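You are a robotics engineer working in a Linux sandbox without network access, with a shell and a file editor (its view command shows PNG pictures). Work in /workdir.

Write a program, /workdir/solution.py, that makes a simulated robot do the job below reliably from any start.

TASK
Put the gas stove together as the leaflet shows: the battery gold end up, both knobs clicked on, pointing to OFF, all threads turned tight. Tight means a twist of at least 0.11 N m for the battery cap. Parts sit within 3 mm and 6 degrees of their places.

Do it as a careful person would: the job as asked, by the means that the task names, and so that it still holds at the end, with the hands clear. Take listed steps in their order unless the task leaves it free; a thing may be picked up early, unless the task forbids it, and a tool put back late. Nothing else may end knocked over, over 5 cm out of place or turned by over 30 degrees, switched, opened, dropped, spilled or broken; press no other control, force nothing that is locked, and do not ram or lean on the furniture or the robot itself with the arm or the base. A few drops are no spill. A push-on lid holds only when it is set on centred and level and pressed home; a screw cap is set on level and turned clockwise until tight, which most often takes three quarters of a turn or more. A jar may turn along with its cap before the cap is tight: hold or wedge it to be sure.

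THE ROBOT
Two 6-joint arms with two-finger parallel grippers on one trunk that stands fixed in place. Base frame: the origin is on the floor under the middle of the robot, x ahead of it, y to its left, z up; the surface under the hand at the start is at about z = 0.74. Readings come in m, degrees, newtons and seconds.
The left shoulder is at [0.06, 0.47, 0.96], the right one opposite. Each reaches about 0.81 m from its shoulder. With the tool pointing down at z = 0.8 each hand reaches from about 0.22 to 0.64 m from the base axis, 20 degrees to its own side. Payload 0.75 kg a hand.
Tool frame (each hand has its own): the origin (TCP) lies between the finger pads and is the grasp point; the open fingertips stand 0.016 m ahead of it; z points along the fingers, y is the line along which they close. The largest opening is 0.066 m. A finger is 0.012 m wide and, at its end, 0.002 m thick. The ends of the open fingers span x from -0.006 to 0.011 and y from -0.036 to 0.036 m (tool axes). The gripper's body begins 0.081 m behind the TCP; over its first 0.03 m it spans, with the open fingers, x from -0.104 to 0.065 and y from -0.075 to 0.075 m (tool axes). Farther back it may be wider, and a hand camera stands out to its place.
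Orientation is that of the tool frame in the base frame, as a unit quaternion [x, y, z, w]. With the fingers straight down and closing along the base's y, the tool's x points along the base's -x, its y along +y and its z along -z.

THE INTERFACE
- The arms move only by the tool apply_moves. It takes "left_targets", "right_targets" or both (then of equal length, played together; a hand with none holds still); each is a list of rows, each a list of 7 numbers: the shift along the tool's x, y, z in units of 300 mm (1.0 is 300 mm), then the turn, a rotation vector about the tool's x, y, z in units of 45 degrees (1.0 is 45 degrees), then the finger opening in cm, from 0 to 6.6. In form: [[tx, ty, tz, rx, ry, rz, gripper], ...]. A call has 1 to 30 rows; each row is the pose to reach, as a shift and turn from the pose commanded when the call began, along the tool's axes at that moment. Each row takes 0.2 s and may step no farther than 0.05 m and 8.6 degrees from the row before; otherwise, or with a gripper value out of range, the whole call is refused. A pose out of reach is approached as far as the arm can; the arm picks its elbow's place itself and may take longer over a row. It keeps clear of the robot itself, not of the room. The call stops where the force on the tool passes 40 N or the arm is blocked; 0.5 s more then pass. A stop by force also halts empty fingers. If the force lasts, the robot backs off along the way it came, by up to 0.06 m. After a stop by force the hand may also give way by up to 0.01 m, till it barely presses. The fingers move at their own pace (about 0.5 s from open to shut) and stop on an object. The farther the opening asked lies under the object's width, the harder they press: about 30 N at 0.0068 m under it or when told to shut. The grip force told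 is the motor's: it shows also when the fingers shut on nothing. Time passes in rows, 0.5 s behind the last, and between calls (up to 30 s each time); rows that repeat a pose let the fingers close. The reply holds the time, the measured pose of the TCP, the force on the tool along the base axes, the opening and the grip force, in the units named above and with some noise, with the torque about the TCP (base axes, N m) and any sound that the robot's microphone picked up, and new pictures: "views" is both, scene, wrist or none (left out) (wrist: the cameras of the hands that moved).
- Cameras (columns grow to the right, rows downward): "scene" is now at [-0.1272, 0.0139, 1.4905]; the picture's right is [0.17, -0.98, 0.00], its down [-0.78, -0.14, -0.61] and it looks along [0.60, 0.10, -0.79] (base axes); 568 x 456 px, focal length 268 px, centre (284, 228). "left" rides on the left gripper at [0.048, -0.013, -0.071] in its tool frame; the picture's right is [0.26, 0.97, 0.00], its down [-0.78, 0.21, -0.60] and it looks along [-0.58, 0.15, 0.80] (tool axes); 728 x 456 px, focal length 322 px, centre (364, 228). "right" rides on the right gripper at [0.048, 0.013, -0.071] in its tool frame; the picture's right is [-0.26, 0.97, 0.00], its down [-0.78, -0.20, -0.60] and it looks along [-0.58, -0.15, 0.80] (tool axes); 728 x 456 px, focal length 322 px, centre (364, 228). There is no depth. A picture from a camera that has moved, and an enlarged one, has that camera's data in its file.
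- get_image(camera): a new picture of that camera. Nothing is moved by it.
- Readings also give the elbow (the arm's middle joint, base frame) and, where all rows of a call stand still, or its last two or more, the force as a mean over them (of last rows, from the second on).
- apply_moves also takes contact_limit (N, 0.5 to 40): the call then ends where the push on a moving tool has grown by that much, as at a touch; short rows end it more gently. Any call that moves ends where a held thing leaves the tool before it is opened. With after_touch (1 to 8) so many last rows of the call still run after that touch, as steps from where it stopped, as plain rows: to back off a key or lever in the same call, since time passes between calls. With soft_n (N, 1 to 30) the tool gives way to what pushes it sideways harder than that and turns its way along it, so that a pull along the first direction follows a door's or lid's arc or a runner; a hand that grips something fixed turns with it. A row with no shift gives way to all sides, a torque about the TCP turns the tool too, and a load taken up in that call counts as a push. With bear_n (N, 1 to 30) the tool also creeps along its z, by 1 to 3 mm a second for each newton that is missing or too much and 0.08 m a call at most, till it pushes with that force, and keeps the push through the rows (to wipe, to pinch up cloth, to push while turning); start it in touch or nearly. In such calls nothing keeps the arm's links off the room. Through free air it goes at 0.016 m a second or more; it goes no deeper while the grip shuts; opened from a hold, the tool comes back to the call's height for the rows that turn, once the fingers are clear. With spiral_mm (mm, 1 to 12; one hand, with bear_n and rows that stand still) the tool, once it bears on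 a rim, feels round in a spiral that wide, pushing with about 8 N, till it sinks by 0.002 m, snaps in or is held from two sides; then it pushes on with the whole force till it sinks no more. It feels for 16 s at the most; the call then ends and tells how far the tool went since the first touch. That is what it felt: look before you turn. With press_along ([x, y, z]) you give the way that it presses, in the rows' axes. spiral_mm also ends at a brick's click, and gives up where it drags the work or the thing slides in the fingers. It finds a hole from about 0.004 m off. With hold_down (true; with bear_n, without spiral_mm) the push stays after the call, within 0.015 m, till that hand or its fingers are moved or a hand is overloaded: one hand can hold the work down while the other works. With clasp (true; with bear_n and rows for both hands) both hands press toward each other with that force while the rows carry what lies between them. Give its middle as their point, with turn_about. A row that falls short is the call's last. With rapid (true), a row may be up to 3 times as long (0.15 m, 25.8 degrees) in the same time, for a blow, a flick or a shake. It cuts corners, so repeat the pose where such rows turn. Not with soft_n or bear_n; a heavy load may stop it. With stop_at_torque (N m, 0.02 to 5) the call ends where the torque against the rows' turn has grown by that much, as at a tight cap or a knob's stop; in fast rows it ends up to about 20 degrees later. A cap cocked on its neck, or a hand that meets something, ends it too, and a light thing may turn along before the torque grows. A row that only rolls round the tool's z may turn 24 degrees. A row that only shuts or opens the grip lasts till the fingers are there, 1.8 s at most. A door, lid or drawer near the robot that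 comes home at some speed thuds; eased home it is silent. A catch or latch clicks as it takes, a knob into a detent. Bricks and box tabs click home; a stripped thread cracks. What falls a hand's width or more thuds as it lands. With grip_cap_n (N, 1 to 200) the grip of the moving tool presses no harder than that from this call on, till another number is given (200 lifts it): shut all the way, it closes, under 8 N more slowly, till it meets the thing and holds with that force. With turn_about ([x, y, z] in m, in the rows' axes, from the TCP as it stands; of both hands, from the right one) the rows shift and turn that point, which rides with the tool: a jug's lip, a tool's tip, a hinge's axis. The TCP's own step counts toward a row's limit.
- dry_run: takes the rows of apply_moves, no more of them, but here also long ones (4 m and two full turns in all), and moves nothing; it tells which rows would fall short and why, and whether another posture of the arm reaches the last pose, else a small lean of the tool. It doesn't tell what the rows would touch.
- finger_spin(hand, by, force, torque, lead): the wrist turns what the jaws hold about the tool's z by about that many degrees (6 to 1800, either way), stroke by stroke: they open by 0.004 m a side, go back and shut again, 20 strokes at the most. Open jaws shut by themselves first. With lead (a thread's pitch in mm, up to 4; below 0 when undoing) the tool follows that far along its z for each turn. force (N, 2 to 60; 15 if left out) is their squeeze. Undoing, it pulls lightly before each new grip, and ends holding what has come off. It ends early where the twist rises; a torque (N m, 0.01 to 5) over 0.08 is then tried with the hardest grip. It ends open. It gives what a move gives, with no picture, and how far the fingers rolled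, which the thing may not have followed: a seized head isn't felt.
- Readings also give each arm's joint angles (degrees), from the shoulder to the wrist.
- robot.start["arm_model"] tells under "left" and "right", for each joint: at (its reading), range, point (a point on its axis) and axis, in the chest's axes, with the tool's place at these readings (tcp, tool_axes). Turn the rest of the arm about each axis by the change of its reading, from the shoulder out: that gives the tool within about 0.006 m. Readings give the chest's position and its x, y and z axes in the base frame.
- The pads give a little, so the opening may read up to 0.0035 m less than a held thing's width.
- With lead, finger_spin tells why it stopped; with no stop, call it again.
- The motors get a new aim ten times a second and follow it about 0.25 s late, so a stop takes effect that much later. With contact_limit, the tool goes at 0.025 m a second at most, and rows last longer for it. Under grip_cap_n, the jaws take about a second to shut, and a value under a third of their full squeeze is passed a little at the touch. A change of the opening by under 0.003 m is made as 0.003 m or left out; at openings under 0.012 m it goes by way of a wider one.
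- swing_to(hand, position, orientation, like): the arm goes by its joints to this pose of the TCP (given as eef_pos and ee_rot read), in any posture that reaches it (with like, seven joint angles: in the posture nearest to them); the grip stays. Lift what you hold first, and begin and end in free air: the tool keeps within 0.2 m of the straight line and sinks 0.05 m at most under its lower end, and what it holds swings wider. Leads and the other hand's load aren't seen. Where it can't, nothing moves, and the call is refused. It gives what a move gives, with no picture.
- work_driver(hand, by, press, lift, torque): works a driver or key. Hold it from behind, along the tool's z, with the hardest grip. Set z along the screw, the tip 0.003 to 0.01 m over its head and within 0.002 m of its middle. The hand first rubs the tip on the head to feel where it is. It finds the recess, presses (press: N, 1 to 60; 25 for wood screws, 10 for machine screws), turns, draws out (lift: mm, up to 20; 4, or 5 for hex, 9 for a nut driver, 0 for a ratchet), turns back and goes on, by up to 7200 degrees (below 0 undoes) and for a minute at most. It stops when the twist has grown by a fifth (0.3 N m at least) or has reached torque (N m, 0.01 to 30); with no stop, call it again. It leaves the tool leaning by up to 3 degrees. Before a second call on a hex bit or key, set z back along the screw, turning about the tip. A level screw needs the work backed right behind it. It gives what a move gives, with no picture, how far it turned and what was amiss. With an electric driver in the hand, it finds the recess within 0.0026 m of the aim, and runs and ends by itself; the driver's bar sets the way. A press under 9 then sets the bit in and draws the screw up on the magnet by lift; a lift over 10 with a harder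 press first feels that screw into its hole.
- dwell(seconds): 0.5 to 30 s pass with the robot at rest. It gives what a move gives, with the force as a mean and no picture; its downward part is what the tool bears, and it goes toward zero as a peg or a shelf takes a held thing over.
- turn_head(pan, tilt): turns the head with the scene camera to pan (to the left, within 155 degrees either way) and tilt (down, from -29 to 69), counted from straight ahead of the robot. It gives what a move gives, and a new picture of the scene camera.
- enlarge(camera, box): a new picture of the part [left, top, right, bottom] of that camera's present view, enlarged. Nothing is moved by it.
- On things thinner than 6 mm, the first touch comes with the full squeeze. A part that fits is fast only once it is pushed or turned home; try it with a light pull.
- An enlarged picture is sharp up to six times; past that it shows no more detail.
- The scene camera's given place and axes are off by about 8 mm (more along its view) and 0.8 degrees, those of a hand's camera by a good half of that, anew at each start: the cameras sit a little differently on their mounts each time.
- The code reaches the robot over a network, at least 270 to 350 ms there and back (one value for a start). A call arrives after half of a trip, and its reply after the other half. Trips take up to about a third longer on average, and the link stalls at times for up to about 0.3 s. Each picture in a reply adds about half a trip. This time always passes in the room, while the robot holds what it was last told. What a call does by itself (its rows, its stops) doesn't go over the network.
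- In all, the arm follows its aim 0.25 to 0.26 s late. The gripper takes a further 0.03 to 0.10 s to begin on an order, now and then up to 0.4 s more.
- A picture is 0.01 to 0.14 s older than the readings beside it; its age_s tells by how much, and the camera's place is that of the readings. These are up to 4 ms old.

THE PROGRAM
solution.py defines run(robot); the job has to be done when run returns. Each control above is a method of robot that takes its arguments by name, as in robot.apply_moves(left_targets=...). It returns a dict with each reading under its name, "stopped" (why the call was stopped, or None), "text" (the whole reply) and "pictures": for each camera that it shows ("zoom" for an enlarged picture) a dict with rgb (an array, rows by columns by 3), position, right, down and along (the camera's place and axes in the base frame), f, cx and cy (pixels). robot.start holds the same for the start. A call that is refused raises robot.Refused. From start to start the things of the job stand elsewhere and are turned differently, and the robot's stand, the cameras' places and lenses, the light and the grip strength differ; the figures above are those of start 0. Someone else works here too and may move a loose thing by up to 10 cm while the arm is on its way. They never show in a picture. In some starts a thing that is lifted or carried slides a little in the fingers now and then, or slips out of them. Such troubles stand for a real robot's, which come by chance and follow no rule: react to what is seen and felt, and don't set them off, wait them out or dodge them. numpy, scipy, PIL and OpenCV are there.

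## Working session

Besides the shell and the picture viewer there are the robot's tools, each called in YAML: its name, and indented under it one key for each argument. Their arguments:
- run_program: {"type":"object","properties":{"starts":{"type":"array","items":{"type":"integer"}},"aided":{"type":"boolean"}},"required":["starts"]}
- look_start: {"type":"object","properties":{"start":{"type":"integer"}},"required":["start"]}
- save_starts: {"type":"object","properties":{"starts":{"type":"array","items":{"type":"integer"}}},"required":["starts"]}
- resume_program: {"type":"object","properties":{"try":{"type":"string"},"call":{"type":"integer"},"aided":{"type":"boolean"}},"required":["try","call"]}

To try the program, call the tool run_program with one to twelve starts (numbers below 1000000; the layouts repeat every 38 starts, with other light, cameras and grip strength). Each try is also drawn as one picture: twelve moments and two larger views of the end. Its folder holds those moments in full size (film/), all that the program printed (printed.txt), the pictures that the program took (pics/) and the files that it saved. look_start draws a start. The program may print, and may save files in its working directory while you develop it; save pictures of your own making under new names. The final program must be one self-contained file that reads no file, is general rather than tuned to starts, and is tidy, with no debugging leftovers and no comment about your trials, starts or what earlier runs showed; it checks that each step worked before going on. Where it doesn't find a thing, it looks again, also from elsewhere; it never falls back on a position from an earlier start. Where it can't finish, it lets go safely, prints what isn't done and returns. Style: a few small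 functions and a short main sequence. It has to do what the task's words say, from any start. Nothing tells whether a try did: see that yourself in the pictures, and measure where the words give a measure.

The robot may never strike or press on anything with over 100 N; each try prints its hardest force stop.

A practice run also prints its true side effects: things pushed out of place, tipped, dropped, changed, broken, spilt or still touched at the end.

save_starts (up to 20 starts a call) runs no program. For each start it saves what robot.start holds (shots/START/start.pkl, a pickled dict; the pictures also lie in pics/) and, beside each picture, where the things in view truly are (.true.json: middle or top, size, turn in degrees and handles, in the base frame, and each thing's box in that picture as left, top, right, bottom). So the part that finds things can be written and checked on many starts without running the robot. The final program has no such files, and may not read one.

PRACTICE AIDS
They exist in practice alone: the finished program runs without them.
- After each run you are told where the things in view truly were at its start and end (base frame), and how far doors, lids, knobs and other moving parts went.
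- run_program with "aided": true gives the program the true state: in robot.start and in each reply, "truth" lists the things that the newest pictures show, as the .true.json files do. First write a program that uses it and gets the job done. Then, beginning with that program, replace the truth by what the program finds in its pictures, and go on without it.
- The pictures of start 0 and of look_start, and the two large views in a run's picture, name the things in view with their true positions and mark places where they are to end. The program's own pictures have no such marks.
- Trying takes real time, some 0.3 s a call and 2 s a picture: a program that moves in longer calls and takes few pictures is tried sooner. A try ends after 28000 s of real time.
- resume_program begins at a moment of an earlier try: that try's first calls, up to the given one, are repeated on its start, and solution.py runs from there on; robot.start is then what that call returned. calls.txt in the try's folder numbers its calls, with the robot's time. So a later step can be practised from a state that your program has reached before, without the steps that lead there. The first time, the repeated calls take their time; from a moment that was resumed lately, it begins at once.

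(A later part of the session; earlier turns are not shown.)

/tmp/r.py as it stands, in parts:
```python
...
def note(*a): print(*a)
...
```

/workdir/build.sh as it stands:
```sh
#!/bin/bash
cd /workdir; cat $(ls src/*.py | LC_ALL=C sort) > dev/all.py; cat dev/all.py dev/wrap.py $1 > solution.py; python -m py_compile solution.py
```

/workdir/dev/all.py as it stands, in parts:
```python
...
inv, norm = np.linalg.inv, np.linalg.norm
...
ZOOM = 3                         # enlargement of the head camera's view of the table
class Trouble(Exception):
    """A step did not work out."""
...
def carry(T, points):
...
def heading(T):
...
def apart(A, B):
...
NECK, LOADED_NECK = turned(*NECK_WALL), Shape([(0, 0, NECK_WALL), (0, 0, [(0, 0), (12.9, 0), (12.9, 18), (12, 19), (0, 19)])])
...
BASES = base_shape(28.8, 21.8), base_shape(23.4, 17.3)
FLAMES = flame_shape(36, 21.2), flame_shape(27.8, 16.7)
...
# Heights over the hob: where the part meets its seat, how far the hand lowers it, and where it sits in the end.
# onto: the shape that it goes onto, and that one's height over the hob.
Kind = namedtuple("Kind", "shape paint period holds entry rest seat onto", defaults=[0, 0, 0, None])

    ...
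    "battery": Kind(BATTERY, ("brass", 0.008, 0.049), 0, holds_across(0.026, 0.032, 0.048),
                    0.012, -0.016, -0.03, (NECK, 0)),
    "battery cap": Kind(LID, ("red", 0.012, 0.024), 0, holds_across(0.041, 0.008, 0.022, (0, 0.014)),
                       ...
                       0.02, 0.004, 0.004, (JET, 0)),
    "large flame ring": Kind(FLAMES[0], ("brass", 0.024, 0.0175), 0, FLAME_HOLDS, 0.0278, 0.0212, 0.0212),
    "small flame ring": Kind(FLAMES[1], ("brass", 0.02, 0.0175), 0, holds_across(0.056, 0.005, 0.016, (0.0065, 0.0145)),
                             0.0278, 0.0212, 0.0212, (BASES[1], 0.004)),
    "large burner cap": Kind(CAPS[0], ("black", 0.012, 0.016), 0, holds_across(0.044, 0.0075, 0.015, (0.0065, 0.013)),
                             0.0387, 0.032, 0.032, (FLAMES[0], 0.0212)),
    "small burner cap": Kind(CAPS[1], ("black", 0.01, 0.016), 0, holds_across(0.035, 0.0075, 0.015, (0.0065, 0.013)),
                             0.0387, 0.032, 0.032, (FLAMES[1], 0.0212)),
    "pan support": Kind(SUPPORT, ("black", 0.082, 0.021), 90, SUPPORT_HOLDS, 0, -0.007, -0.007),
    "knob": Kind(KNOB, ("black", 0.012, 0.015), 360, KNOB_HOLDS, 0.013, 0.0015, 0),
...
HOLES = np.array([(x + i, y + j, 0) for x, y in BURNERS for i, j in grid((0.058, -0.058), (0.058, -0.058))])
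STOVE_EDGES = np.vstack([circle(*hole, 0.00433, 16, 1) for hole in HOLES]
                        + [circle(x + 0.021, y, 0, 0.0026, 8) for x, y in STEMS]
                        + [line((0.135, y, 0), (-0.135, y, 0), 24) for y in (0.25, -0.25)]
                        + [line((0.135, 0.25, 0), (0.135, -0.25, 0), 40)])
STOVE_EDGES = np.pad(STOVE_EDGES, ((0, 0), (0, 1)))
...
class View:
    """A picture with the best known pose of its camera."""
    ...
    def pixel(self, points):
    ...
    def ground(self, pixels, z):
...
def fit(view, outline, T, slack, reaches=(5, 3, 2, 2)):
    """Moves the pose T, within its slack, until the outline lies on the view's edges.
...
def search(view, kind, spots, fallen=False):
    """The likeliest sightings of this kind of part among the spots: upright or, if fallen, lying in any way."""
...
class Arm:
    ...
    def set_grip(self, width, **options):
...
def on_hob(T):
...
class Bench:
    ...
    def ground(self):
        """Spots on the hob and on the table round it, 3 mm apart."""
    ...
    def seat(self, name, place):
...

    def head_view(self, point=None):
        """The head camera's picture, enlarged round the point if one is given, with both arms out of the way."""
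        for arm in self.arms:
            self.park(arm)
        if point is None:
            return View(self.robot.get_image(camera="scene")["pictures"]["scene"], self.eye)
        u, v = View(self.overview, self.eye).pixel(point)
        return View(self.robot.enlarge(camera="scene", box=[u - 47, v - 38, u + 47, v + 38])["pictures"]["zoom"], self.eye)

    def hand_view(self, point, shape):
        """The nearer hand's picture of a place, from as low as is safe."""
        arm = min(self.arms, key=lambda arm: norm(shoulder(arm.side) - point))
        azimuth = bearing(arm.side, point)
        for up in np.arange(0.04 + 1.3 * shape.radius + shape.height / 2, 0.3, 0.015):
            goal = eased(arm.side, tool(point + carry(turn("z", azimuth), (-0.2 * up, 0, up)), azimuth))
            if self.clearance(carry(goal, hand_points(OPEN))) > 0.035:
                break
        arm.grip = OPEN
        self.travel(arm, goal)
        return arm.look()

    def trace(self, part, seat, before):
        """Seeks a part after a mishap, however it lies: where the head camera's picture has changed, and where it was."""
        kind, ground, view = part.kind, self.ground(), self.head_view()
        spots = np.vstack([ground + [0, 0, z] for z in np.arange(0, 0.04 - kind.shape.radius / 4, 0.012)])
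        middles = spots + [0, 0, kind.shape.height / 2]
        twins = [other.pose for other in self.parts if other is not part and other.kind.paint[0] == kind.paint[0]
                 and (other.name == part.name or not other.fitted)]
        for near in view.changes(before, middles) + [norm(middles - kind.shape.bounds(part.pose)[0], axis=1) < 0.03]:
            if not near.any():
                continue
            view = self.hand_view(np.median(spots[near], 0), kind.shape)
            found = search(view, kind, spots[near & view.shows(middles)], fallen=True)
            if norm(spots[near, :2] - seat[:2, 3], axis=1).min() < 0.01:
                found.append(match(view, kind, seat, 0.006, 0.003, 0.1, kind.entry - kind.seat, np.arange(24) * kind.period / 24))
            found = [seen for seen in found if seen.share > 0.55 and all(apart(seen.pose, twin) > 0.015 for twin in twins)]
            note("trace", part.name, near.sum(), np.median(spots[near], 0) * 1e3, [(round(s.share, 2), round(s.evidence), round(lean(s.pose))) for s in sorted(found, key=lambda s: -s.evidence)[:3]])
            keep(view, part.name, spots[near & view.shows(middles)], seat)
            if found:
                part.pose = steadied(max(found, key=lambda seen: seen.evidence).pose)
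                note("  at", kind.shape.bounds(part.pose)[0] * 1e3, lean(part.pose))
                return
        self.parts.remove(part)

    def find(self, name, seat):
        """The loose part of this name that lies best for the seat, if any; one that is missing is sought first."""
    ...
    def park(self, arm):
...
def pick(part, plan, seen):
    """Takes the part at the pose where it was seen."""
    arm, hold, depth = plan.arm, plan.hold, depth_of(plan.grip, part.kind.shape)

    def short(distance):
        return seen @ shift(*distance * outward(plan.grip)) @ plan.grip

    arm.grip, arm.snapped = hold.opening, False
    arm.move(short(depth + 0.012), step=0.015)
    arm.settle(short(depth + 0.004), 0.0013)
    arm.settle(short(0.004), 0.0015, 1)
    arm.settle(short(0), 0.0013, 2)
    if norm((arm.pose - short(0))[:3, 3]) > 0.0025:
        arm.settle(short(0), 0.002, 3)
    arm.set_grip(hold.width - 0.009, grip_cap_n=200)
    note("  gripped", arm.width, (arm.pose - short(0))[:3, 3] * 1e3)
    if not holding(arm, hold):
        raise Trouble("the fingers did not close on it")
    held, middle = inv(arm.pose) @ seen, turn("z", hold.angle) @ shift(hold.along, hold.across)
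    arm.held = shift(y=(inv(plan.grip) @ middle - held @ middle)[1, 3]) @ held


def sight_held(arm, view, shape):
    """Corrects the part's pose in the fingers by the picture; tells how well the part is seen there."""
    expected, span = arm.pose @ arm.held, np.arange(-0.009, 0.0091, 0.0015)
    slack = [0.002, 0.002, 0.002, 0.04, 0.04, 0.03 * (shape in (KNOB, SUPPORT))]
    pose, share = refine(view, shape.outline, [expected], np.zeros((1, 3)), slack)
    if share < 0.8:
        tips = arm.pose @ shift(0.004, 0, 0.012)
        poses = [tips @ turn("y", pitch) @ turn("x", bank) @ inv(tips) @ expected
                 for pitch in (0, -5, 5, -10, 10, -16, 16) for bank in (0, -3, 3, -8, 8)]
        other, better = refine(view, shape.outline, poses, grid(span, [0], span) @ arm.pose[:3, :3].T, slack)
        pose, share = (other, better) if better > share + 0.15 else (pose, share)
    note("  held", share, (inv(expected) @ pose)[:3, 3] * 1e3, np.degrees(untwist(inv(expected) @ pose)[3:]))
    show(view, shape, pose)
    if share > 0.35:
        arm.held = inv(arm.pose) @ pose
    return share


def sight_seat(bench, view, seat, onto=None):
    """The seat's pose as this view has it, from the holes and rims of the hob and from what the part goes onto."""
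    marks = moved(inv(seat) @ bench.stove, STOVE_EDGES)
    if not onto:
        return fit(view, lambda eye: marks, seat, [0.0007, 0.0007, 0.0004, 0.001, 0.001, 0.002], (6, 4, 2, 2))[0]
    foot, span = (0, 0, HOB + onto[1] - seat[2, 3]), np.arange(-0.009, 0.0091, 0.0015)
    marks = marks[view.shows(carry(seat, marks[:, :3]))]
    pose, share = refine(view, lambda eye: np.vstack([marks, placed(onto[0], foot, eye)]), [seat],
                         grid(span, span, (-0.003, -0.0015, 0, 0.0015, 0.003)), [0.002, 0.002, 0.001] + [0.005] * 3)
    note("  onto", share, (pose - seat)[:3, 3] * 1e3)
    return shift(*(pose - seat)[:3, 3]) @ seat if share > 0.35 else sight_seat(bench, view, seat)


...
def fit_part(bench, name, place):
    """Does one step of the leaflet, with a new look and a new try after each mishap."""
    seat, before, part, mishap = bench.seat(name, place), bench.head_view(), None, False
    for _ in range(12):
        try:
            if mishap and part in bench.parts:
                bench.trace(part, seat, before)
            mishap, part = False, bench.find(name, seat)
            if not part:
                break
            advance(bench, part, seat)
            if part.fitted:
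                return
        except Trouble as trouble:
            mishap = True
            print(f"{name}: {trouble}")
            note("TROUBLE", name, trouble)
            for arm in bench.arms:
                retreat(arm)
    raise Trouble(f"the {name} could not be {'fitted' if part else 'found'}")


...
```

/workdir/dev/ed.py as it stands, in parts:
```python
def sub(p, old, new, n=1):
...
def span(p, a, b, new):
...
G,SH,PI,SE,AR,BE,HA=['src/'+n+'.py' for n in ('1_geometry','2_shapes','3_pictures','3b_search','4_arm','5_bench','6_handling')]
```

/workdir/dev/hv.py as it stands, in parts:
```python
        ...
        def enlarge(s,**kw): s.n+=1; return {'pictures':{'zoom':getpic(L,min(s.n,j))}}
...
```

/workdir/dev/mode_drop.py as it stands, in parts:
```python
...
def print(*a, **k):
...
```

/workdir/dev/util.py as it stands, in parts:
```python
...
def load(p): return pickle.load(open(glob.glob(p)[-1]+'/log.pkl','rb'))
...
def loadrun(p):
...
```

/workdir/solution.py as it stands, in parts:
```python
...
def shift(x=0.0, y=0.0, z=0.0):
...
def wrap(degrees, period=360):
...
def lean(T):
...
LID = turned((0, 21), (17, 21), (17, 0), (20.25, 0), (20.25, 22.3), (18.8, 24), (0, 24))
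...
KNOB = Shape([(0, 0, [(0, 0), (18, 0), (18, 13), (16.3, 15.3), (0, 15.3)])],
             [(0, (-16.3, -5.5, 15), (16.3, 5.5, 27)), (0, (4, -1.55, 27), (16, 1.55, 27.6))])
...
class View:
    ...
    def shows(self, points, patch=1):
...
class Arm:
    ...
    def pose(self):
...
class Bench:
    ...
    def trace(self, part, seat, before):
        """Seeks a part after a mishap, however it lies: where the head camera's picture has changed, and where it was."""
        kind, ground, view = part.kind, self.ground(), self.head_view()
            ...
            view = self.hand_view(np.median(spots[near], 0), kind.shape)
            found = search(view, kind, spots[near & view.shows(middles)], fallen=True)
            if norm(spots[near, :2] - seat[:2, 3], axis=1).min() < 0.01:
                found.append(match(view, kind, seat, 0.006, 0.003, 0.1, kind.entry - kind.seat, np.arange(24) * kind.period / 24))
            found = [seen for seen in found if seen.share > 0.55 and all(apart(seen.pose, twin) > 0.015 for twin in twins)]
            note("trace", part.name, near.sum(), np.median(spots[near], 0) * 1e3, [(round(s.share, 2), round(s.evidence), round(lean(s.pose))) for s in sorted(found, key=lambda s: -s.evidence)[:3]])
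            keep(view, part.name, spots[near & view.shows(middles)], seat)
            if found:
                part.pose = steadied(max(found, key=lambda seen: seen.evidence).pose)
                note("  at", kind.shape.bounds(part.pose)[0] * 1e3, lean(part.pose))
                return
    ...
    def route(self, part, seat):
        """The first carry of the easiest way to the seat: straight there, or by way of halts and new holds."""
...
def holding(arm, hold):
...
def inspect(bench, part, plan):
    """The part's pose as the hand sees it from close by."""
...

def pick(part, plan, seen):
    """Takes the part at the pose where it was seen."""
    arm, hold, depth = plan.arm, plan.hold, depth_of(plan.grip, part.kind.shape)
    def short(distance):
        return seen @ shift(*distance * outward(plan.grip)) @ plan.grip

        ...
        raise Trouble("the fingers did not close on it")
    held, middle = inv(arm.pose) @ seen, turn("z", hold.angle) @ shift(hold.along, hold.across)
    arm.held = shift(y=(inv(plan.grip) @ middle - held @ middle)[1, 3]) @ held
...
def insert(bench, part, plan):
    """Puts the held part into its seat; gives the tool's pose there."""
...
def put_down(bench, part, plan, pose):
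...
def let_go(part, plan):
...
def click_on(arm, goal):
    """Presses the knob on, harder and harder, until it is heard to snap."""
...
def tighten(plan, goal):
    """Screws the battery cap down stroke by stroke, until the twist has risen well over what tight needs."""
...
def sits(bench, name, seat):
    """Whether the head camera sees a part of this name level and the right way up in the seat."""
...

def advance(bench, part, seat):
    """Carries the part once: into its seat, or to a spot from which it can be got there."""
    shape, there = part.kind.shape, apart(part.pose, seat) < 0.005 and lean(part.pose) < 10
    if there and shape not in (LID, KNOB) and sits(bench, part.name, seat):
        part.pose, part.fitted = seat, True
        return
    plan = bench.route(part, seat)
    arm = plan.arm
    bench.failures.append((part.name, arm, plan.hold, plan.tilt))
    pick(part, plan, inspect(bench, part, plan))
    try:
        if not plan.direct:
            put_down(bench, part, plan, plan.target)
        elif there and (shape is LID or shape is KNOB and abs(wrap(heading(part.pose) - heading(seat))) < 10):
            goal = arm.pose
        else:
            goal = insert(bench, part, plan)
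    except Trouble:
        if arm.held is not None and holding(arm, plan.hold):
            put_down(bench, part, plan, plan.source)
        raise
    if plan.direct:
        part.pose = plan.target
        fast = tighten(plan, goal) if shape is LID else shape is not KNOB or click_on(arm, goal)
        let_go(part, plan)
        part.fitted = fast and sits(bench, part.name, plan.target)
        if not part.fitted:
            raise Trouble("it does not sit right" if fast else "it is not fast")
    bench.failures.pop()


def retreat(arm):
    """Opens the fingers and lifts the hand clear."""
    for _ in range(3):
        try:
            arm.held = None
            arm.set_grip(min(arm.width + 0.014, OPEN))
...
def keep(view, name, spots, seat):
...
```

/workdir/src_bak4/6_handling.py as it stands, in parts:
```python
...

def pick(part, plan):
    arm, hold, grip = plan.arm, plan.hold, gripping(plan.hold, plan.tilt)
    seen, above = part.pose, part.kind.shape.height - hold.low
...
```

```bash
cd /workdir && export OMP_NUM_THREADS=1 && python - <<'E'
import glob,pickle,numpy as np
n=0
for d in sorted(glob.glob('/workdir/runs/0*')):
    try:
        L=pickle.load(open(d+'/log.pkl','rb'))
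        c=[t['centre'] for n_,kw,r in L for t in r.get('truth',[]) if t['name']=='gas stove']
    except Exception: continue
    n+=len(c)>1
    if len(c)>1 and np.ptp(np.array(c),axis=0).max()>0.0015: print(d[-12:],np.ptp(np.array(c),axis=0)*1e3)
print(n)
E
grep -v settle runs/016_start93/notes.txt | awk -F'[][]' '$2>=478 && $2<=640' | grep -v wiggle | cut -c1-170;  grep -v settle runs/016_start94/notes.txt | awk -F'[][]' '$2>=335 && $2<=560' | grep -v wiggle | cut -c1-170
```

```text
/011_start82 [10.  7.  0.]
/016_start92 [3. 3. 0.]
34
[478] plan large burner cap right relay 4.4 (0, 0, 0) 0 [ 381.21 -221.38  740.  ] 0 [361.65 -58.68 740.  ] 0
[480]   inspect large burner cap 0.93 [-0.54 -0.04 -0.16] turn [ 0.   -0.03  0.  ]
[485]   gripped 0.0428 [0.5  0.13 0.23]
[487]   held 1.0 [ 0.38 -0.19 -0.39] [ 0.09 -0.59 -0.  ]
[487]   seat [0. 0. 0.]
[490]   put [ 0.38 -0.64 -0.02] [-4.4 -4.6  2.1]
[494] plan large burner cap left direct 1.2 (0, 0, 0) 20 [361.65 -58.68 740.  ] 0 [590.09 138.15 842.  ] 0
[497]   inspect large burner cap 0.92 [ 2.08 -2.08 -0.27] turn [-0.02  0.02  0.  ]
[505]   gripped 0.0352 [ 0.18  1.1  -1.21]
[505] TROUBLE large burner cap the fingers did not close on it
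[513] trace large burner cap 2300 [344.99  34.45 752.  ] [(np.float64(0.8), 19, 16), (np.float64(1.0), 17, 11), (np.float64(0.62), 7, 10)]
[513]   at [354.26  35.   747.85] 16.1
[513] plan large burner cap left direct 3.1 (0, 0, 0) -15 [356.04  33.68 740.17] 16 [590.09 138.15 842.  ] 0
[515]   inspect large burner cap 0.69 [ 0.1  -0.38 -1.34] turn [ 1.06  1.02 -0.  ]
[522]   gripped 0.0428 [ 1.71 -1.02 -1.19]
[525]   held 0.93 [-1.66 -0.24  1.72] [-2.23 14.2   1.17]
[525]   onto 0.93 [ 2.03 -2.16  1.97]
[525]   seat [ 2.03 -2.16  1.97]
[532]   down [-24.3   15.04   5.34] [-10.3   7.3   3. ]
[558]   held 0.94 [0.25 0.03 0.26] [ 0.08 -0.51  0.  ]
[558]   onto 0.83 [ 1.93 -1.64  1.34]
[558]   seat [ 1.93 -1.64  1.34]
[565]   down [-24.18  14.73   6.1 ] [11.5 -7.2  1.3]
[592]   held 0.85 [ 0.17 -0.05  0.67] [-0.1  -0.58  0.  ]
[592]   seat [-0.01 -0.1   0.08]
[595]   put [ 1.49 -1.11  2.34] [-3.6  5.7  4.4]
[599] TROUBLE large burner cap it does not go in
[607] trace large burner cap 2354 [350.79  28.43 752.  ] [(np.float64(0.95), 28, 0), (np.float64(0.82), 19, 17), (np.float64(1.0), 17, 11)]
[607]   at [359.49  29.7  748.4 ] 0.0
[607] plan large burner cap left direct 1.5 (0, 0, 0) 30 [359.49  29.7  740.4 ] 0 [590.09 138.15 842.  ] 0
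[609]   inspect large burner cap 0.88 [-0.31 -0.32 -1.21] turn [ 0.    0.04 -0.  ]
[616]   gripped 0.0428 [-0.15 -1.04  0.88]
[618]   held 0.81 [ 0.86  0.41 -0.28] [-0.14 -0.42  0.  ]
[618]   onto 0.97 [ 0.84 -0.68  0.47]
[618]   seat [ 0.84 -0.68  0.47]
[623]   down [-0.02 -0.66 -0.53] [ 1.5 -1.1  3.3]
[629]   sits large burner cap 1.0 [ 1.19 -1.3   0.  ] lean 0.1 turn 0.0 21.29 12.33
[629]   TRUE [ 0.8  -1.84 -0.02] 0 -35.0
[630] plan small burner cap left relay 5.0 (0, 0, 0) 10 [497.01 516.32 740.  ] 0 [361.17   1.32 740.  ] 0
[632]   inspect small burner cap 0.97 [-1.48 -0.08  2.52] turn [ 0.02 -0.03  0.  ]
[639]   gripped 0.0332 [ 0.22  0.36 -0.61]
[336]   put [-0.13  0.43  0.36] [0.7 0.4 5.2]
[340] plan small flame ring right direct 0.4 (0, 0, 0) 10 [370.75   1.37 810.  ] 0 [ 486.08 -133.34  831.2 ] 0
[343]   inspect small flame ring 0.94 [-0.13  0.68  0.36] turn [-0.   -0.12  0.  ]
[350]   gripped 0.0538 [0.02 0.67 0.12]
[352]   held 0.92 [0.29 0.07 0.03] [-0.41 -0.34 -0.  ]
[352]   onto 0.53 [-8.34 -6.96  1.04]
[352]   seat [-8.34 -6.96  1.04]
[358]   down [1.93 0.61 5.54] [ 0.9  1.4 10.7]
[384]   held 0.91 [-0.27 -0.01  0.26] [-0.06  1.08 -0.  ]
[384]   onto 0.52 [-9.45 -0.67 -0.84]
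[384]   seat [-9.45 -0.67 -0.84]
[391]   down [1.59 2.85 7.49] [-0.4 -0.5 10.3]
[415]   held 0.84 [-0.28  0.07  0.2 ] [ 0.39  1.64 -0.  ]
[415]   seat [-0.28  0.63  0.52]
[418]   put [ 1.17  0.04 -0.35] [ 0.5 -2.4  2.3]
[422] TROUBLE small flame ring it does not go in
[430] trace small flame ring 3332 [283.51 502.21 752.  ] []
[432] trace small flame ring 2731 [368.87   1.29 822.  ] [(np.float64(0.74), 17, 4), (np.float64(0.73), 14, 6), (np.float64(0.7), -8, 169)]
[432]   at [372.62   1.51 819.56] 4.05
[432] plan small flame ring right direct 0.6 (0, 0, 0) 0 [372.87   2.07 810.83] 4 [ 486.08 -133.34  831.2 ] 0
[435]   inspect small flame ring 0.91 [-0.59 -0.38 -0.59] turn [-0.35  3.33  0.  ]
[441]   gripped 0.0524 [-1.15 -0.62 -1.67]
[443]   held 0.93 [-3.16  0.11 -0.22] [-0.12 -0.47  0.01]
[443]   onto 0.74 [-10.59   0.11  -0.25]
[443]   seat [-10.59   0.11  -0.25]
[450]   down [1.74 0.46 6.82] [-1.3 -1.3 10.3]
[476]   held 0.91 [-0.36  0.12  0.53] [0.35 1.44 0.  ]
[476]   onto 0.57 [-9.58 -0.87 -1.17]
[476]   seat [-9.58 -0.87 -1.17]
[481]   down [0.83 0.96 8.02] [ 1.6  0.2 13.3]
[507]   held 0.94 [-0.35  0.12  0.49] [ 0.55  2.16 -0.  ]
[507]   seat [-0.33  0.24  0.11]
[510]   put [ 0.3  -0.14  0.64] [0.2 0.9 1.1]
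[514] TROUBLE small flame ring it does not go in
[522] trace small flame ring 3356 [283.48 502.17 752.  ] []
[525] trace small flame ring 2731 [368.87  -1.54 822.  ] [(np.float64(0.92), 55, 0), (np.float64(0.9), 55, 0), (np.float64(0.89), 47, 1)]
[525]   at [372.54  -0.59 819.57] 0.0
[525] plan small flame ring right direct 0.7 (0, 0, 0) 20 [372.54  -0.59 810.82] 0 [ 486.08 -133.34  831.2 ] 0
[527]   inspect small flame ring 0.87 [ 0.1   0.23 -0.26] turn [-0.01 -0.03 -0.  ]
[533]   gripped 0.0524 [ 0.12  0.8  -0.84]
[535]   held 0.89 [ 0.18  0.09 -0.54] [-0.06  0.12 -0.  ]
[535]   onto 0.3 [-9.46  2.61  0.21]
[535]   seat [0.88 0.01 0.3 ]
[539]   down [ 0.98  0.41 -0.1 ] [ 1.  -0.6  2.9]
[545]   sits small flame ring 1.0 [ 2.51  0.34 -0.  ] lean 0.15 turn -0.0 52.9 21.55
[545]   TRUE [2.13 0.99 0.07] 0 -34.0
[546] plan large burner cap right relay 4.8 (0, 0, 0) 10 [ 244.11 -206.9   740.  ] 0 [370.75   1.37 810.  ] 0
[548]   inspect large burner cap 0.98 [ 0.96 -0.3   0.48] turn [-0.03 -0.1  -0.  ]
[554]   gripped 0.0423 [-0.64 -0.11 -0.97]
[556]   held 1.0 [ 0.26  0.12 -0.97] [ 0.13 -0.48  0.  ]
[556]   seat [0.43 0.58 0.26]
[559]   put [ 0.87  0.12 -0.28] [ 0.  -1.1  4.3]
```

```bash
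cd /workdir && export OMP_NUM_THREADS=1 && grep -h -A1 "sits battery cap" runs/01[1-6]*/notes.txt | grep -v "^--" | paste - - | sed 's/  */ /g' | cut -c1-150 | awk '{print}' | head -50; grep -v settle runs/016_start95/notes.txt | awk -F'[][]' '$2>=365 && $2<=460' | cut -c1-170; cat dev/see.py
```

```text
[232] sits battery cap 0.96 [ 0.21 -0.02 -0.26] lean 0.0841 turn 0.0 [ 0.76 0.85 -0.17]	[234] sits battery cap 1.0 [ 0.18 -0.23 -0.03] lean 0.11 turn 
[234] TRUE [-0. 0. -0.] 0 21.0	[213] sits battery cap 0.94 [ 0.33 0.23 -0.21] lean 0.0567 turn 0.0 [2.28 0.5 1.04]
[215] sits battery cap 1.0 [ 0.12 -0.08 -0.04] lean 0.1 turn 0.0 [0.06 0.2 0. ]	[215] TRUE [-0. -0. -0.] 0 -105.0
[412] sits battery cap 0.35 [7.27 1.39 0.09] lean 0.0177 turn 0.0 [ 0.03 -0.04 0.03]	[414] sits battery cap 1.0 [ 0.16 -0.58 0.03] lean 0.0873 turn 0.
[414] TRUE [-0. -0. -0.] 0 100.0	[195] sits battery cap 1.0 [-0.02 -0.62 -0. ] lean 0.69 turn -0.0 [0.01 0.58 0.05]
[195] TRUE [ 0. -0. -0.] 0 -166.0	[227] sits battery cap 1.0 [-0.25 0.26 -0.01] lean 0.95 turn -0.0 [ 0.02 -0.24 0.04]
[227] TRUE [ 0. 0. -0.] 0 58.0	[192] sits battery cap 1.0 [-0.01 0.43 -0. ] lean 0.74 turn 0.0 [ 0.05 -0.34 0.01]
[192] TRUE [ 0. -0. -0.] 0 -91.0	[150] sits battery cap 1.0 [-0.02 -0.46 -0. ] lean 0.67 turn -0.0 [0.08 0.44 0.02]
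[150] TRUE [ 0. -0. -0.] 0 -83.0	[203] sits battery cap 1.0 [-0.04 -0.01 -0. ] lean 0.8 turn 0.0 [0.11 0.05 0.05]
[203] TRUE [-0. 0. -0.] 0 -130.0	[223] sits battery cap 1.0 [-0.02 0.19 -0.01] lean 0.58 turn 0.0 [ 0.13 -0.14 0.01]
[223] TRUE [ 0. 0. -0.] 0 -75.0	[195] sits battery cap 1.0 [-0.16 -0.31 -0.01] lean 0.97 turn 0.0001 [0.03 0.05 0.04]
[195] TRUE [-0. -0. 0.] 0 -29.0	[197] sits battery cap 1.0 [ 0.02 -0.21 -0. ] lean 0.57 turn 0.0001 [0.16 0.14 0.04]
[197] TRUE [ 0. 0. -0.] 0 -16.0	[321] sits battery cap 1.0 [0.2 0.11 0. ] lean 0.26 turn 0.0 [-0.01 0.04 0.04]
[321] TRUE [ 0. 0. -0.] 0 108.0	[257] sits battery cap 0.97 [ 0.3 -0.35 0. ] lean 0.12 turn -0.0 [-0.04 0.04 -0.06]
[257] TRUE [ 0. 0. -0.] 0 40.0	[186] sits battery cap 1.0 [ 0.31 -0.03 0. ] lean 0.3 turn 0.0 [0.07 0.27 0. ]
[186] TRUE [-0. -0. -0.] 0 -105.0	[238] sits battery cap 1.0 [0.14 0.07 0.01] lean 0.0905 turn 0.0 [ 0.12 -0.1 0.06]
[238] TRUE [ 0. -0. 0.] 0 -174.0	[290] sits battery cap 1.0 [0.1 0.06 0.01] lean 0.0936 turn -0.0 [ 0.02 -0.01 0.09]
[290] TRUE [ 0. 0. -0.] 0 89.0	[210] sits battery cap 1.0 [0.56 0.02 0.04] lean 4.61 turn -0.0 16.55 20.93
[210] TRUE [-0.06 -0.06 -0.01] 0 164.0	[244] sits battery cap 1.0 [ 0.55 -0.01 0.04] lean 4.61 turn -0.0001 18.93 21.05
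[244] TRUE [-0.05 -0.09 -0.01] 0 164.0	[288] sits battery cap 0.97 [-0.56 2.52 0. ] lean 0.11 turn -0.0 18.49 21.28
[288] TRUE [-1.45 1.88 0.57] 0 165.0	[245] sits battery cap 1.0 [ 0.18 -0.29 0. ] lean 0.29 turn -0.0 19.58 22.69
[245] TRUE [-0.1 -0.3 -0.03] 0 -155.0	[179] sits battery cap 1.0 [ 0.16 -0.02 0. ] lean 0.15 turn -0.0 21.24 18.84
[179] TRUE [0.06 0.03 0.05] 0 -70.0	[166] sits battery cap 1.0 [ 0.18 -0.18 0.01] lean 0.26 turn -0.0 24.82 24.09
[166] TRUE [-0.03 -0.35 0.05] 0 52.0	
[366]   gripped 0.0424 [ 0.07 -0.55 -0.85]
[368]   held 0.84 [ 1.45 -0.26 -1.78] [ 0.1 -0.8  0. ]
[368]   onto 0.87 [-0.27  0.92  0.3 ]
[368]   seat [-0.27  0.92  0.3 ]
[374]   down [0.13 0.01 0.84] [ 1.3 -0.6  1.1]
[380]   sits large burner cap 0.95 [0.46 0.92 0.01] lean 0.22 turn -0.0 26.22 8.1
[380]   TRUE [0.02 0.83 0.04] 0 -27.0
[381] plan small burner cap left direct 2.9 (0, 0, 0) 38 [502.96 349.32 740.  ] 0 [485.27 -80.27 842.  ] 0
[383]   inspect small burner cap 0.82 [-0.45  0.26 -1.48] turn [-0.   -0.03  0.  ]
[389]   gripped 0.0336 [ 3.17 -0.09  1.54]
[391]   held 0.68 [ 7.92  0.53 -0.8 ] [ 0.67 -3.6  -0.02]
[391]   onto 0.91 [-1.03 -0.84  0.88]
[391]   seat [-1.03 -0.84  0.88]
[395]   down [ 0.33 -0.05  2.45] [-2.   3.6  3.1]
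[401]   sits small burner cap 0.71 [3.26 0.14 0.  ] lean 0.52 turn 0.0 1.72 -14.63
[401]   TRUE [-2.05  1.83  4.01] 17 -11.0
[401] TROUBLE small burner cap it does not sit right
[408] trace small burner cap 2917 [497.78 -80.09 822.  ] [(np.float64(0.7), 0, 30), (np.float64(0.64), 0, 35), (np.float64(0.61), -13, 146)]
[408]   at [482.58 -78.81 857.46] 30.32
[408] plan small burner cap right direct 1.1 (0, 0, 0) 10 [484.88 -75.49 850.56] 30 [485.27 -80.27 842.  ] 0
[410]   inspect small burner cap 0.54 [ 1.28  0.72 -1.77] turn [-4.16  0.48  0.  ]
[419] STOPPED stopped in row 1 (right hand): the force on the tool passed its limit at 53 N (the readings are from after the stop); the commanded pose is now the measured
[419] TROUBLE small burner cap stopped in row 1 (right hand): the force on the tool passed its limit at 53 N (the readings are from after the stop); the commanded pose is
[427] trace small burner cap 2928 [500.07 -82.48 822.  ] [(np.float64(0.8), 10, 2), (np.float64(0.91), 4, 15), (np.float64(0.78), 3, 34)]
[427]   at [485.37 -80.11 853.43] 0.0
[429]   sits small burner cap 0.84 [2.17 1.24 0.01] lean 1.35 turn 0.0001 17.07 8.26
[429]   TRUE [ 1.93  1.78 -0.  ] 0 -8.0
[430] plan pan support left direct 0.4 (0, -0.042, 0) 0 [636.22 516.7  740.  ] 0 [482.21 189.72 803.  ] 0
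[432]   inspect pan support 0.8 [ 0.16 -0.35 -2.58] turn [-0.12 -0.37 -0.25]
[440]   gripped 0.0057 [-0.35 -0.44 -1.41]
[442]   held 0.44 [0.84 0.16 0.22] [ 0.22 -1.32 -0.01]
[442]   seat [-0.51  0.14  0.04]
[447]   down [ 0.87 -0.11  0.95] [-0.2 -0.1  1.6]
[453]   sits pan support 0.81 [-0.42  1.25  0.19] lean 0.12 turn 0.31 220.69 -302.35
[453]   TRUE [-1.61  0.84  0.2 ] 0 -180.0
[454] plan pan support right direct 0.8 (0, -0.042, 0) 20 [ 696.04 -356.01  740.01] 0 [485.27 -80.27 803.  ] 0
[456]   inspect pan support 0.66 [ 0.85  0.76 -1.34] turn [ 0.05  0.17 -0.09]
import sys
exec(open('/workdir/dev/util.py').read())
ims=[]
for arg in sys.argv[1:]:
    if not arg.isdigit():
        d=sorted(glob.glob('/workdir/runs/'+arg))[-1]; L=loadrun(d); S=pickle.load(open(d+'/shown.pkl','rb')); continue
    i=int(arg)
    im=getpic(L,i)['rgb']; im=(255*(im/255.)**.7).astype(np.uint8); P=[p for k,p in S if k==i]
    if P and not os.environ.get('FULL'):
        p=np.vstack(P); c=(p.min(0)+p.max(0))/2; z=380/max(np.ptp(p,axis=0).max()*1.15,110); z=max(z,.6)
        im=cv2.warpAffine(im,np.array([[z,0,200-z*(c[0]-.5)],[0,z,200-z*(c[1]-.5)]]),(400,400),flags=cv2.INTER_CUBIC); P=[(p-c)*z+200.5]
    elif not os.environ.get('FULL'): im=cv2.resize(im,None,fx=400/im.shape[1],fy=400/im.shape[1],interpolation=cv2.INTER_AREA)
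    for p in P:
        for u,v in p:
            if 0<=u<im.shape[1] and 0<=v<im.shape[0]: im[int(v-.5):int(v-.5)+2,int(u-.5):int(u-.5)+2]=(0,255,0)
    cv2.putText(im,str(i),(5,20),0,.7,(255,255,0),2); ims.append(im)
mosaic(ims,min(len(ims),2 if os.environ.get('FULL') else 4))
```

```bash
cd /workdir && export OMP_NUM_THREADS=1 && python dev/see.py 016_start95 383 391 401 410 016_start94 352 443 016_start92 210 244 && grep "settle" runs/016_start95/notes.txt | awk -F'[][]' '$2>=383 && $2<=420'; python - <<'E'
exec(open('/workdir/dev/util.py').read())
L=loadrun('016_start95')
for i in range(410,422):
    n,kw,r=L[i]
    print(i,n,r.get('right_eef_pos'),r.get('right_wrist_force'),r.get('right_width'),[ (np.round(np.array(t['centre'])*1e3,1),t['tilt']) for t in r.get('truth',[]) if t['name']=='small burner cap'])
E
```

```text
[386]   settle 2 [0.59 0.6  1.52]
[387]   settle 1 [-1.83  0.25 -1.21]
[388]   settle 1 [-0.2   0.3   0.11]
[393]   settle 2 [-0.87  0.79 -0.67]
[394]   settle 1 [0.21 0.59 0.72]
[412]   settle 1 [ 0.72 -0.15  1.09]
[413]   settle 1 [ 0.94 -0.29  2.02]
[415]   settle 2 [ 1.61 -0.41  6.08]
[418]   settle 3 [ 1.41 -0.47  6.17]
410 get_image None None None [(array([488., -83., 854.]), 17)]
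411 apply_moves [0.4825, -0.1017, 0.8915] [-4.9, -3.9, -1.0] 0.055 [(array([488., -83., 854.]), 17)]
412 apply_moves [0.4851, -0.099, 0.8844] [-4.3, -4.4, 1.0] 0.055 [(array([488., -83., 854.]), 17)]
413 apply_moves [0.4876, -0.0962, 0.8777] [-5.0, -5.6, 3.1] 0.055 [(array([488., -82., 854.]), 16)]
414 apply_moves [0.4887, -0.0953, 0.878] [-7.9, -7.6, 7.1] 0.0554 [(array([489., -81., 854.]), 16)]
415 apply_moves [0.4893, -0.095, 0.8781] [-4.8, -5.9, 15.1] 0.0556 [(array([489., -81., 854.]), 16)]
416 apply_moves [0.4893, -0.0951, 0.8782] [-5.5, -6.6, 16.8] 0.0556 [(array([489., -81., 854.]), 16)]
417 apply_moves [0.4892, -0.0952, 0.8782] [-7.2, -7.1, 19.4] 0.0556 [(array([489., -81., 854.]), 16)]
418 apply_moves [0.4892, -0.0952, 0.8782] [-7.8, -8.8, 21.5] 0.0556 [(array([489., -81., 854.]), 16)]
419 apply_moves [0.4839, -0.1042, 0.872] [-1.3, -1.4, 1.1] 0.0328 [(array([492., -83., 850.]), 0)]
420 apply_moves [0.4837, -0.104, 0.872] [-1.8, -1.5, 0.5] 0.0328 [(array([492., -83., 850.]), 0)]
421 apply_moves [0.4837, -0.104, 0.872] [-0.4, -1.5, -0.4] 0.0328 [(array([492., -83., 850.]), 0)]
```

View /workdir/pics/a.png

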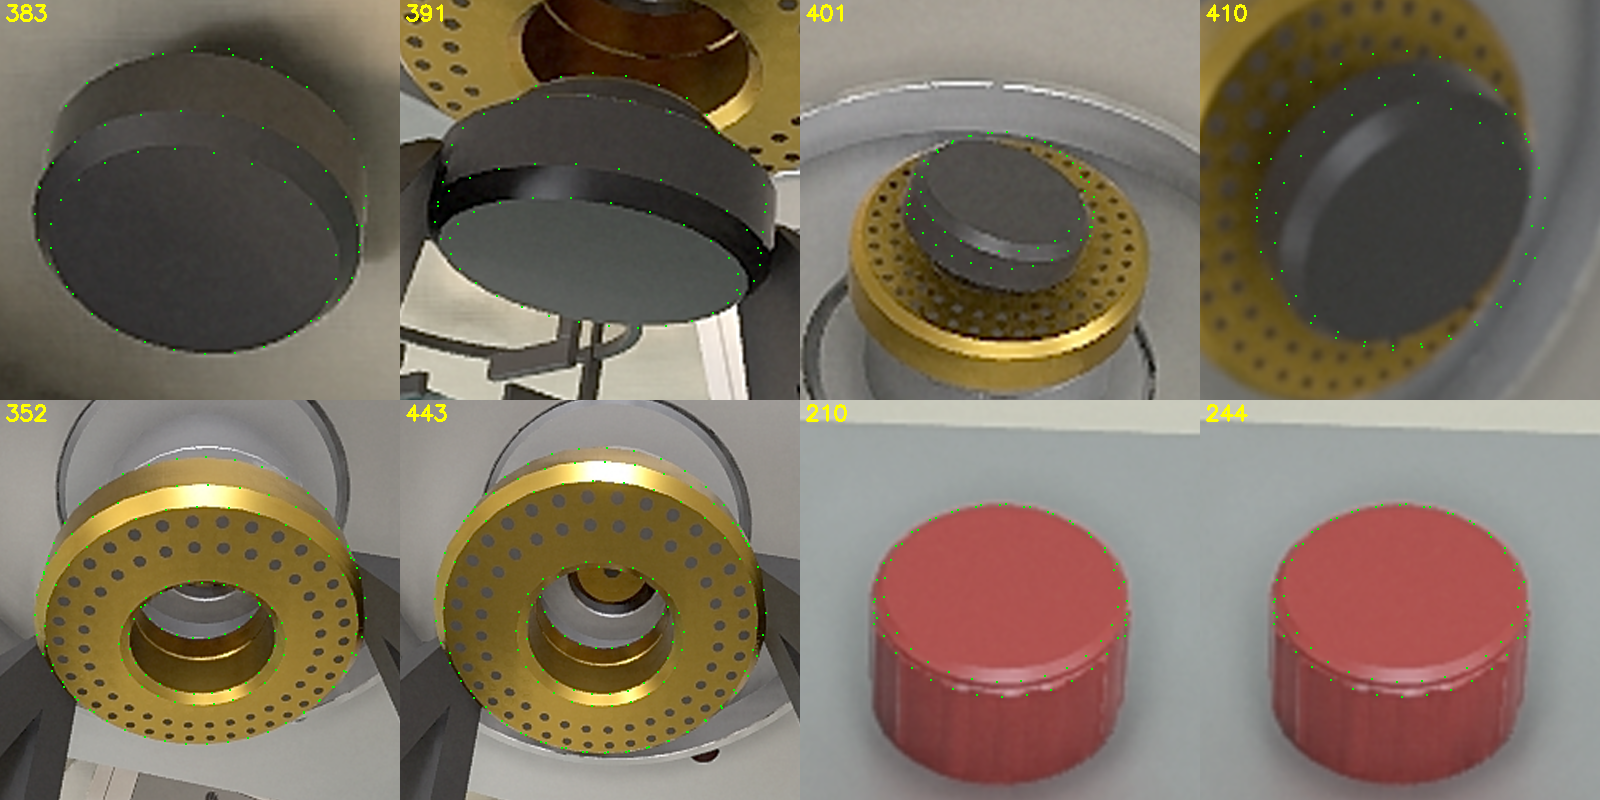

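```bash
cd /workdir && export OMP_NUM_THREADS=1 && python - <<'E'
import glob,re,numpy as np,collections
R=collections.defaultdict(list)
for f in sorted(glob.glob('runs/01[2-6]*/notes.txt')):
    name=None;cur=None
    for l in open(f):
        m=re.search(r'plan ([a-z ]+) (left|right)',l)
        if m: name=m[1]
        m=re.search(r'^\[(\d+)\]\s+onto ([\d.]+) \[([^\]]*)\]',l)
        if m: cur=[f[5:-10],int(m[1]),float(m[2]),np.array(m[3].split(),float),0]; R[name].append(cur)
        if 'wiggle' in l and cur: cur[4]+=1
        if 'sits' in l: cur=None
for n,r in R.items():
    d=np.array([np.linalg.norm(c[3][:2]) for c in r]); s=np.array([c[2] for c in r]); w=np.array([c[4] for c in r])
    print(n,len(r),'off q50/90/max',np.round(np.quantile(d,[.5,.9,1]),1),'share',np.round(np.quantile(s,[0,.1,.5]),2),'wiggled',(w>0).sum(),[(c[0],c[1],c[2],round(np.linalg.norm(c[3][:2]),1),c[4]) for c in r if np.linalg.norm(c[3][:2])>4.2])
E
cat dev/cs.py | head -50
```

```text
battery 9 off q50/90/max [1.1 1.7 1.7] share [0.7  0.84 0.93] wiggled 1 []
battery cap 10 off q50/90/max [1.  1.6 1.7] share [0.33 0.56 0.71] wiggled 6 []
drip ring 22 off q50/90/max [0.8 3.4 6.2] share [0.29 0.43 0.5 ] wiggled 4 [('016_start92', 300, 0.47, np.float64(6.2), 0)]
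large base 8 off q50/90/max [1.  3.7 5.5] share [0.55 0.58 0.72] wiggled 0 [('016_start92', 402, 0.74, np.float64(5.5), 0)]
small base 9 off q50/90/max [1.  3.2 3.4] share [0.68 0.71 0.79] wiggled 3 []
small flame ring 12 off q50/90/max [ 2.2 10.5 10.9] share [0.3  0.51 0.56] wiggled 4 [('016_start94', 352, 0.53, np.float64(10.9), 9), ('016_start94', 384, 0.52, np.float64(9.5), 9), ('016_start94', 443, 0.74, np.float64(10.6), 9), ('016_start94', 476, 0.57, np.float64(9.6), 9), ('016_start94', 535, 0.3, np.float64(9.8), 0)]
large burner cap 10 off q50/90/max [1.  3.2 5.3] share [0.81 0.83 0.88] wiggled 2 [('016_start92', 624, 0.85, np.float64(5.3), 0)]
small burner cap 7 off q50/90/max [1.5 2.7 3.8] share [0.74 0.78 0.86] wiggled 1 []
exec(open('/workdir/dev/det0.py').read())
def show(*a): pass
def cases(kind=None,name=None,pat='*'):
    return [c for f in sorted(glob.glob('/workdir/dev/cases_%s.pkl'%pat)) for c in pickle.load(open(f,'rb')) if kind in (None,c['kind']) and (name is None or name in c['name'])]
def cview(c):
    v=View(dict(rgb=np.ascontiguousarray(cv2.imread(c['file'])[...,::-1]),f=c['f'],cx=c['centre'][0],cy=c['centre'][1]),c['pose']); v.clear=cv2.imdecode(c['clear'],0); return v
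def crop(v,shape,T,size=400,floor=-1,dots=True,label='',mx=9):
    E=shape.outline(carry(inv(T),v.pose[:3,3]),floor); p=v.pixel(carry(T,E[:,:3])); q=np.clip(p,0,v.rgb.shape[1::-1]); c=(q.min(0)+q.max(0))/2; z=min(size/(np.ptp(q,axis=0).max()*1.12),mx)
    im=cv2.warpAffine((255*(v.rgb/255.)**.7).astype('u1'),np.array([[z,0,size/2-z*(c[0]-.5)],[0,z,size/2-z*(c[1]-.5)]]),(size,size),flags=cv2.INTER_CUBIC)
    if dots:
        for u,w in (p-c)*z+size/2: cv2.circle(im,(int(round(u)),int(round(w))),1,(0,255,0),-1)
    cv2.putText(im,label,(5,20),0,.6,(255,255,0),2); return im
```

```bash
cd /workdir && export OMP_NUM_THREADS=1 && python - <<'E'
exec(open('/workdir/dev/ed.py').read())
sub(SH,'''# onto: the shape that it goes onto, and that one's height over the hob.
Kind = namedtuple("Kind", "shape paint period holds entry rest seat onto", defaults=[0, 0, 0, None])''','''# onto: the shape that it goes onto, and that one's height over the hob; sunk: how much of it is hidden in the seat.
Kind = namedtuple("Kind", "shape paint period holds entry rest seat onto sunk", defaults=[None, 0])''')
sub(SH,"0.012, -0.016, -0.03, (NECK, 0)),","0.012, -0.016, -0.03, (NECK, 0), 0.042),")
sub(SH,"FLAME_HOLDS, 0.0278, 0.0212, 0.0212),","FLAME_HOLDS, 0.0278, 0.0212, 0.0212, None, 0.0066),")
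sub(SH,"0.0278, 0.0212, 0.0212, (BASES[1], 0.004)),","0.0278, 0.0212, 0.0212, (BASES[1], 0.004), 0.0066),")
sub(SH,"(FLAMES[0], 0.0212)),","(FLAMES[0], 0.0212), 0.0067),")
sub(SH,"(FLAMES[1], 0.0212)),","(FLAMES[1], 0.0212), 0.0067),")
sub(SH,"SUPPORT_HOLDS, 0, -0.007, -0.007),","SUPPORT_HOLDS, 0, -0.007, -0.007, None, 0.007),")
s=open(HA).read().replace("kind.entry - kind.seat","kind.sunk"); open(HA,'w').write(s)
s=open(BE).read().replace("kind.entry - kind.seat","kind.sunk"); open(BE,'w').write(s)
sub(HA,"np.arange(-0.009, 0.0091, 0.0015)\n    marks = marks[","np.arange(-0.0045, 0.0046, 0.0015)\n    marks = marks[")
sub(HA,"if share > 0.35 else sight_seat","if share > 0.35 and apart(pose, seat) < 0.0055 else sight_seat")
sub(HA,'''    arm.set_grip(hold.width - 0.009, grip_cap_n=200)''','''    if norm((arm.pose - short(0))[:3, 3]) > 0.005:
        raise Trouble("something is in the fingers' way")
    arm.set_grip(hold.width - 0.009, grip_cap_n=200)''')
span(BE,"    def head_view(","    def hand_view(",'''    def head_view(self, point, zoom=6):
        """The head camera's picture, enlarged round the point, with both arms out of the way."""
        for arm in self.arms:
            self.park(arm)
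        middle, half = View(self.overview, self.eye).pixel(point), np.divide(self.overview["rgb"].shape[1::-1], 2 * zoom)
        box = [*map(float, middle - half), *map(float, middle + half)]
        return View(self.robot.enlarge(camera="scene", box=box)["pictures"]["zoom"], self.eye)

    def overlook(self):
        """The head camera's picture of the whole bench. If the stove has been pushed, it is followed."""
        stove, _, share = fit(self.head_view(self.stove[:3, 3], ZOOM), lambda eye: STOVE_EDGES, self.stove,
                              [0.005, 0.005, 0, 0, 0, 0.02], (10, 6, 3, 2, 2))
        note("stove", share, (stove - self.stove)[:3, 3] * 1e3, heading(stove) - heading(self.stove))
        if share > 0.4 and norm(carry(stove - self.stove, HOLES), axis=1).max() > 0.0012:
            for part in self.parts:
                part.pose = stove @ inv(self.stove) @ part.pose if part.fitted else part.pose
            self.stove = on_hob(stove)
        return View(self.robot.get_image(camera="scene")["pictures"]["scene"], self.eye)

''')
sub(BE,"self.ground(), self.head_view()","self.ground(), self.overlook()")
sub(HA,"seat, before, part, mishap = bench.seat(name, place), bench.head_view(), None, False","before, part, mishap = bench.overlook(), None, False")
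sub(HA,"bench.trace(part, seat, before)\n            mishap, part = False, bench.find(name, seat)","bench.trace(part, place, before)\n            seat, mishap = bench.seat(name, place), False\n            part = bench.find(name, seat)")
sub(BE,"def trace(self, part, seat, before)","def trace(self, part, place, before)")
sub(BE,"        kind, ground, view = part.kind, self.ground(), self.overlook()\n","        view = self.overlook()\n        kind, ground, seat = part.kind, self.ground(), self.seat(part.name, place)\n")
E
cat dev/ed.py; ls runs/*/kept.pkl; python - <<'E'
import pickle,glob
for f in glob.glob('/workdir/runs/*/kept.pkl'): print(f,len(pickle.load(open(f,'rb'))))
k=pickle.load(open('/workdir/runs/016_start95/kept.pkl','rb'))[0]; print(k['truth'][:2])
E
```

```text
def sub(p, old, new, n=1):
    p='/workdir/'+p; s=open(p).read(); assert old in s, (p, old); open(p,'w').write(s.replace(old,new,n))
def span(p, a, b, new):
    p='/workdir/'+p; s=open(p).read(); i=s.index(a); j=s.index(b,i) if b else len(s); open(p,'w').write(s[:i]+new+s[j:])
G,SH,PI,SE,AR,BE,HA=['src/'+n+'.py' for n in ('1_geometry','2_shapes','3_pictures','3b_search','4_arm','5_bench','6_handling')]
runs/016_start92/kept.pkl
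runs/016_start93/kept.pkl
runs/016_start94/kept.pkl
runs/016_start95/kept.pkl
/workdir/runs/016_start95/kept.pkl 2
/workdir/runs/016_start93/kept.pkl 2
/workdir/runs/016_start92/kept.pkl 24
/workdir/runs/016_start94/kept.pkl 4
[{'name': 'drip ring', 'centre': [0.491, -0.084, 0.818], 'size': [0.132, 0.132, 0.016], 'yaw': -22.0, 'tilt': 0, 'foot_top_z': [0.81, 0.826]}, {'name': 'large burner base', 'centre': [0.489, 0.185, 0.826], 'size': [0.058, 0.055, 0.024], 'yaw': 133.0, 'tilt': 0, 'foot_top_z': [0.814, 0.838]}]
```

```bash
cd /workdir && export OMP_NUM_THREADS=1 && ls -l --time-style=full-iso runs/016_start92/{solution.py,notes.txt,log.pkl} runs/016_start95/notes.txt runs/015_start0/notes.txt 2>&1 | cut -c30-; python - <<'E'
exec(open('/workdir/dev/ed.py').read())
sub(BE,'''            found = search(view, kind, spots[near & view.shows(middles)], fallen=True)
''','''            near &= view.shows(middles)
            found = search(view, kind, spots[near], fallen=True) + search(view, kind, ground[near[:len(ground)]])
''')
sub(BE,"if norm(spots[near, :2] - seat[:2, 3], axis=1).min() < 0.01:","if (norm(spots[near, :2] - seat[:2, 3], axis=1) < 0.01).any():")
sub(BE,"keep(view, part.name, spots[near & view.shows(middles)], seat)","keep(view, part.name, spots[near], seat)")
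sub(BE,"max(found, key=lambda seen: seen.evidence).pose","max(found, key=lambda seen: seen.evidence + 3 * (lean(seen.pose) < 3)).pose")
sub(BE,'''note("trace", part.name, near.sum(), np.median(spots[near], 0) * 1e3, [(round(s.share, 2),''','''note("trace", part.name, near.sum(), view.pose[:3, 3] * 1e3, [(round(float(s.share), 2),''')
span(HA,"def advance(","def retreat(",'''def advance(bench, part, seat):
    """Carries the part once: into its seat, or to a spot from which it can be got there."""
    def there(T):
        return apart(T, seat) < 0.005 and lean(T) < 10

    shape = part.kind.shape
    if there(part.pose) and shape not in (LID, KNOB) and sits(bench, part.name, seat):
        part.pose, part.fitted = seat, True
        return
    plan = bench.route(part, seat)
    arm = plan.arm
    bench.failures.append((part.name, arm, plan.hold, plan.tilt))
    part.pose = inspect(bench, part, plan)
    pick(part, plan)
    try:
        if not plan.direct:
            put_down(bench, part, plan, plan.target)
        elif there(part.pose) and (shape is LID or shape is KNOB and abs(wrap(heading(part.pose) - heading(seat))) < 10):
            goal = arm.pose
        else:
            goal = insert(bench, part, plan)
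    except Trouble:
        if arm.held is not None and holding(arm, plan.hold):
            put_down(bench, part, plan, part.pose)
        raise
    if plan.direct:
        part.pose = plan.target
        fast = tighten(plan, goal) if shape is LID else shape is not KNOB or click_on(arm, goal)
        let_go(part, plan)
        part.fitted = fast and sits(bench, part.name, plan.target)
        if not part.fitted:
            raise Trouble("it does not sit right" if fast else "it is not fast")
    bench.failures.pop()


''')
sub(HA,'''def pick(part, plan, seen):
    """Takes the part at the pose where it was seen."""''','''def pick(part, plan):
    """Closes the fingers on the part and notes how it lies in them."""''')
sub(HA,"return seen @ shift(*distance","return part.pose @ shift(*distance")
sub(HA,"held, middle = inv(arm.pose) @ seen,","held, middle = inv(arm.pose) @ part.pose,")
E
./build.sh dev/mode_drop.py
```

```text
  0 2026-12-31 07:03:54.783184799 +0000 runs/015_start0/notes.txt
725 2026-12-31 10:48:06.023676431 +0000 runs/016_start92/log.pkl
994 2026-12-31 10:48:01.263087526 +0000 runs/016_start92/notes.txt
803 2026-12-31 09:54:56.340793022 +0000 runs/016_start92/solution.py
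408 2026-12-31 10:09:02.723817294 +0000 runs/016_start95/notes.txt
```

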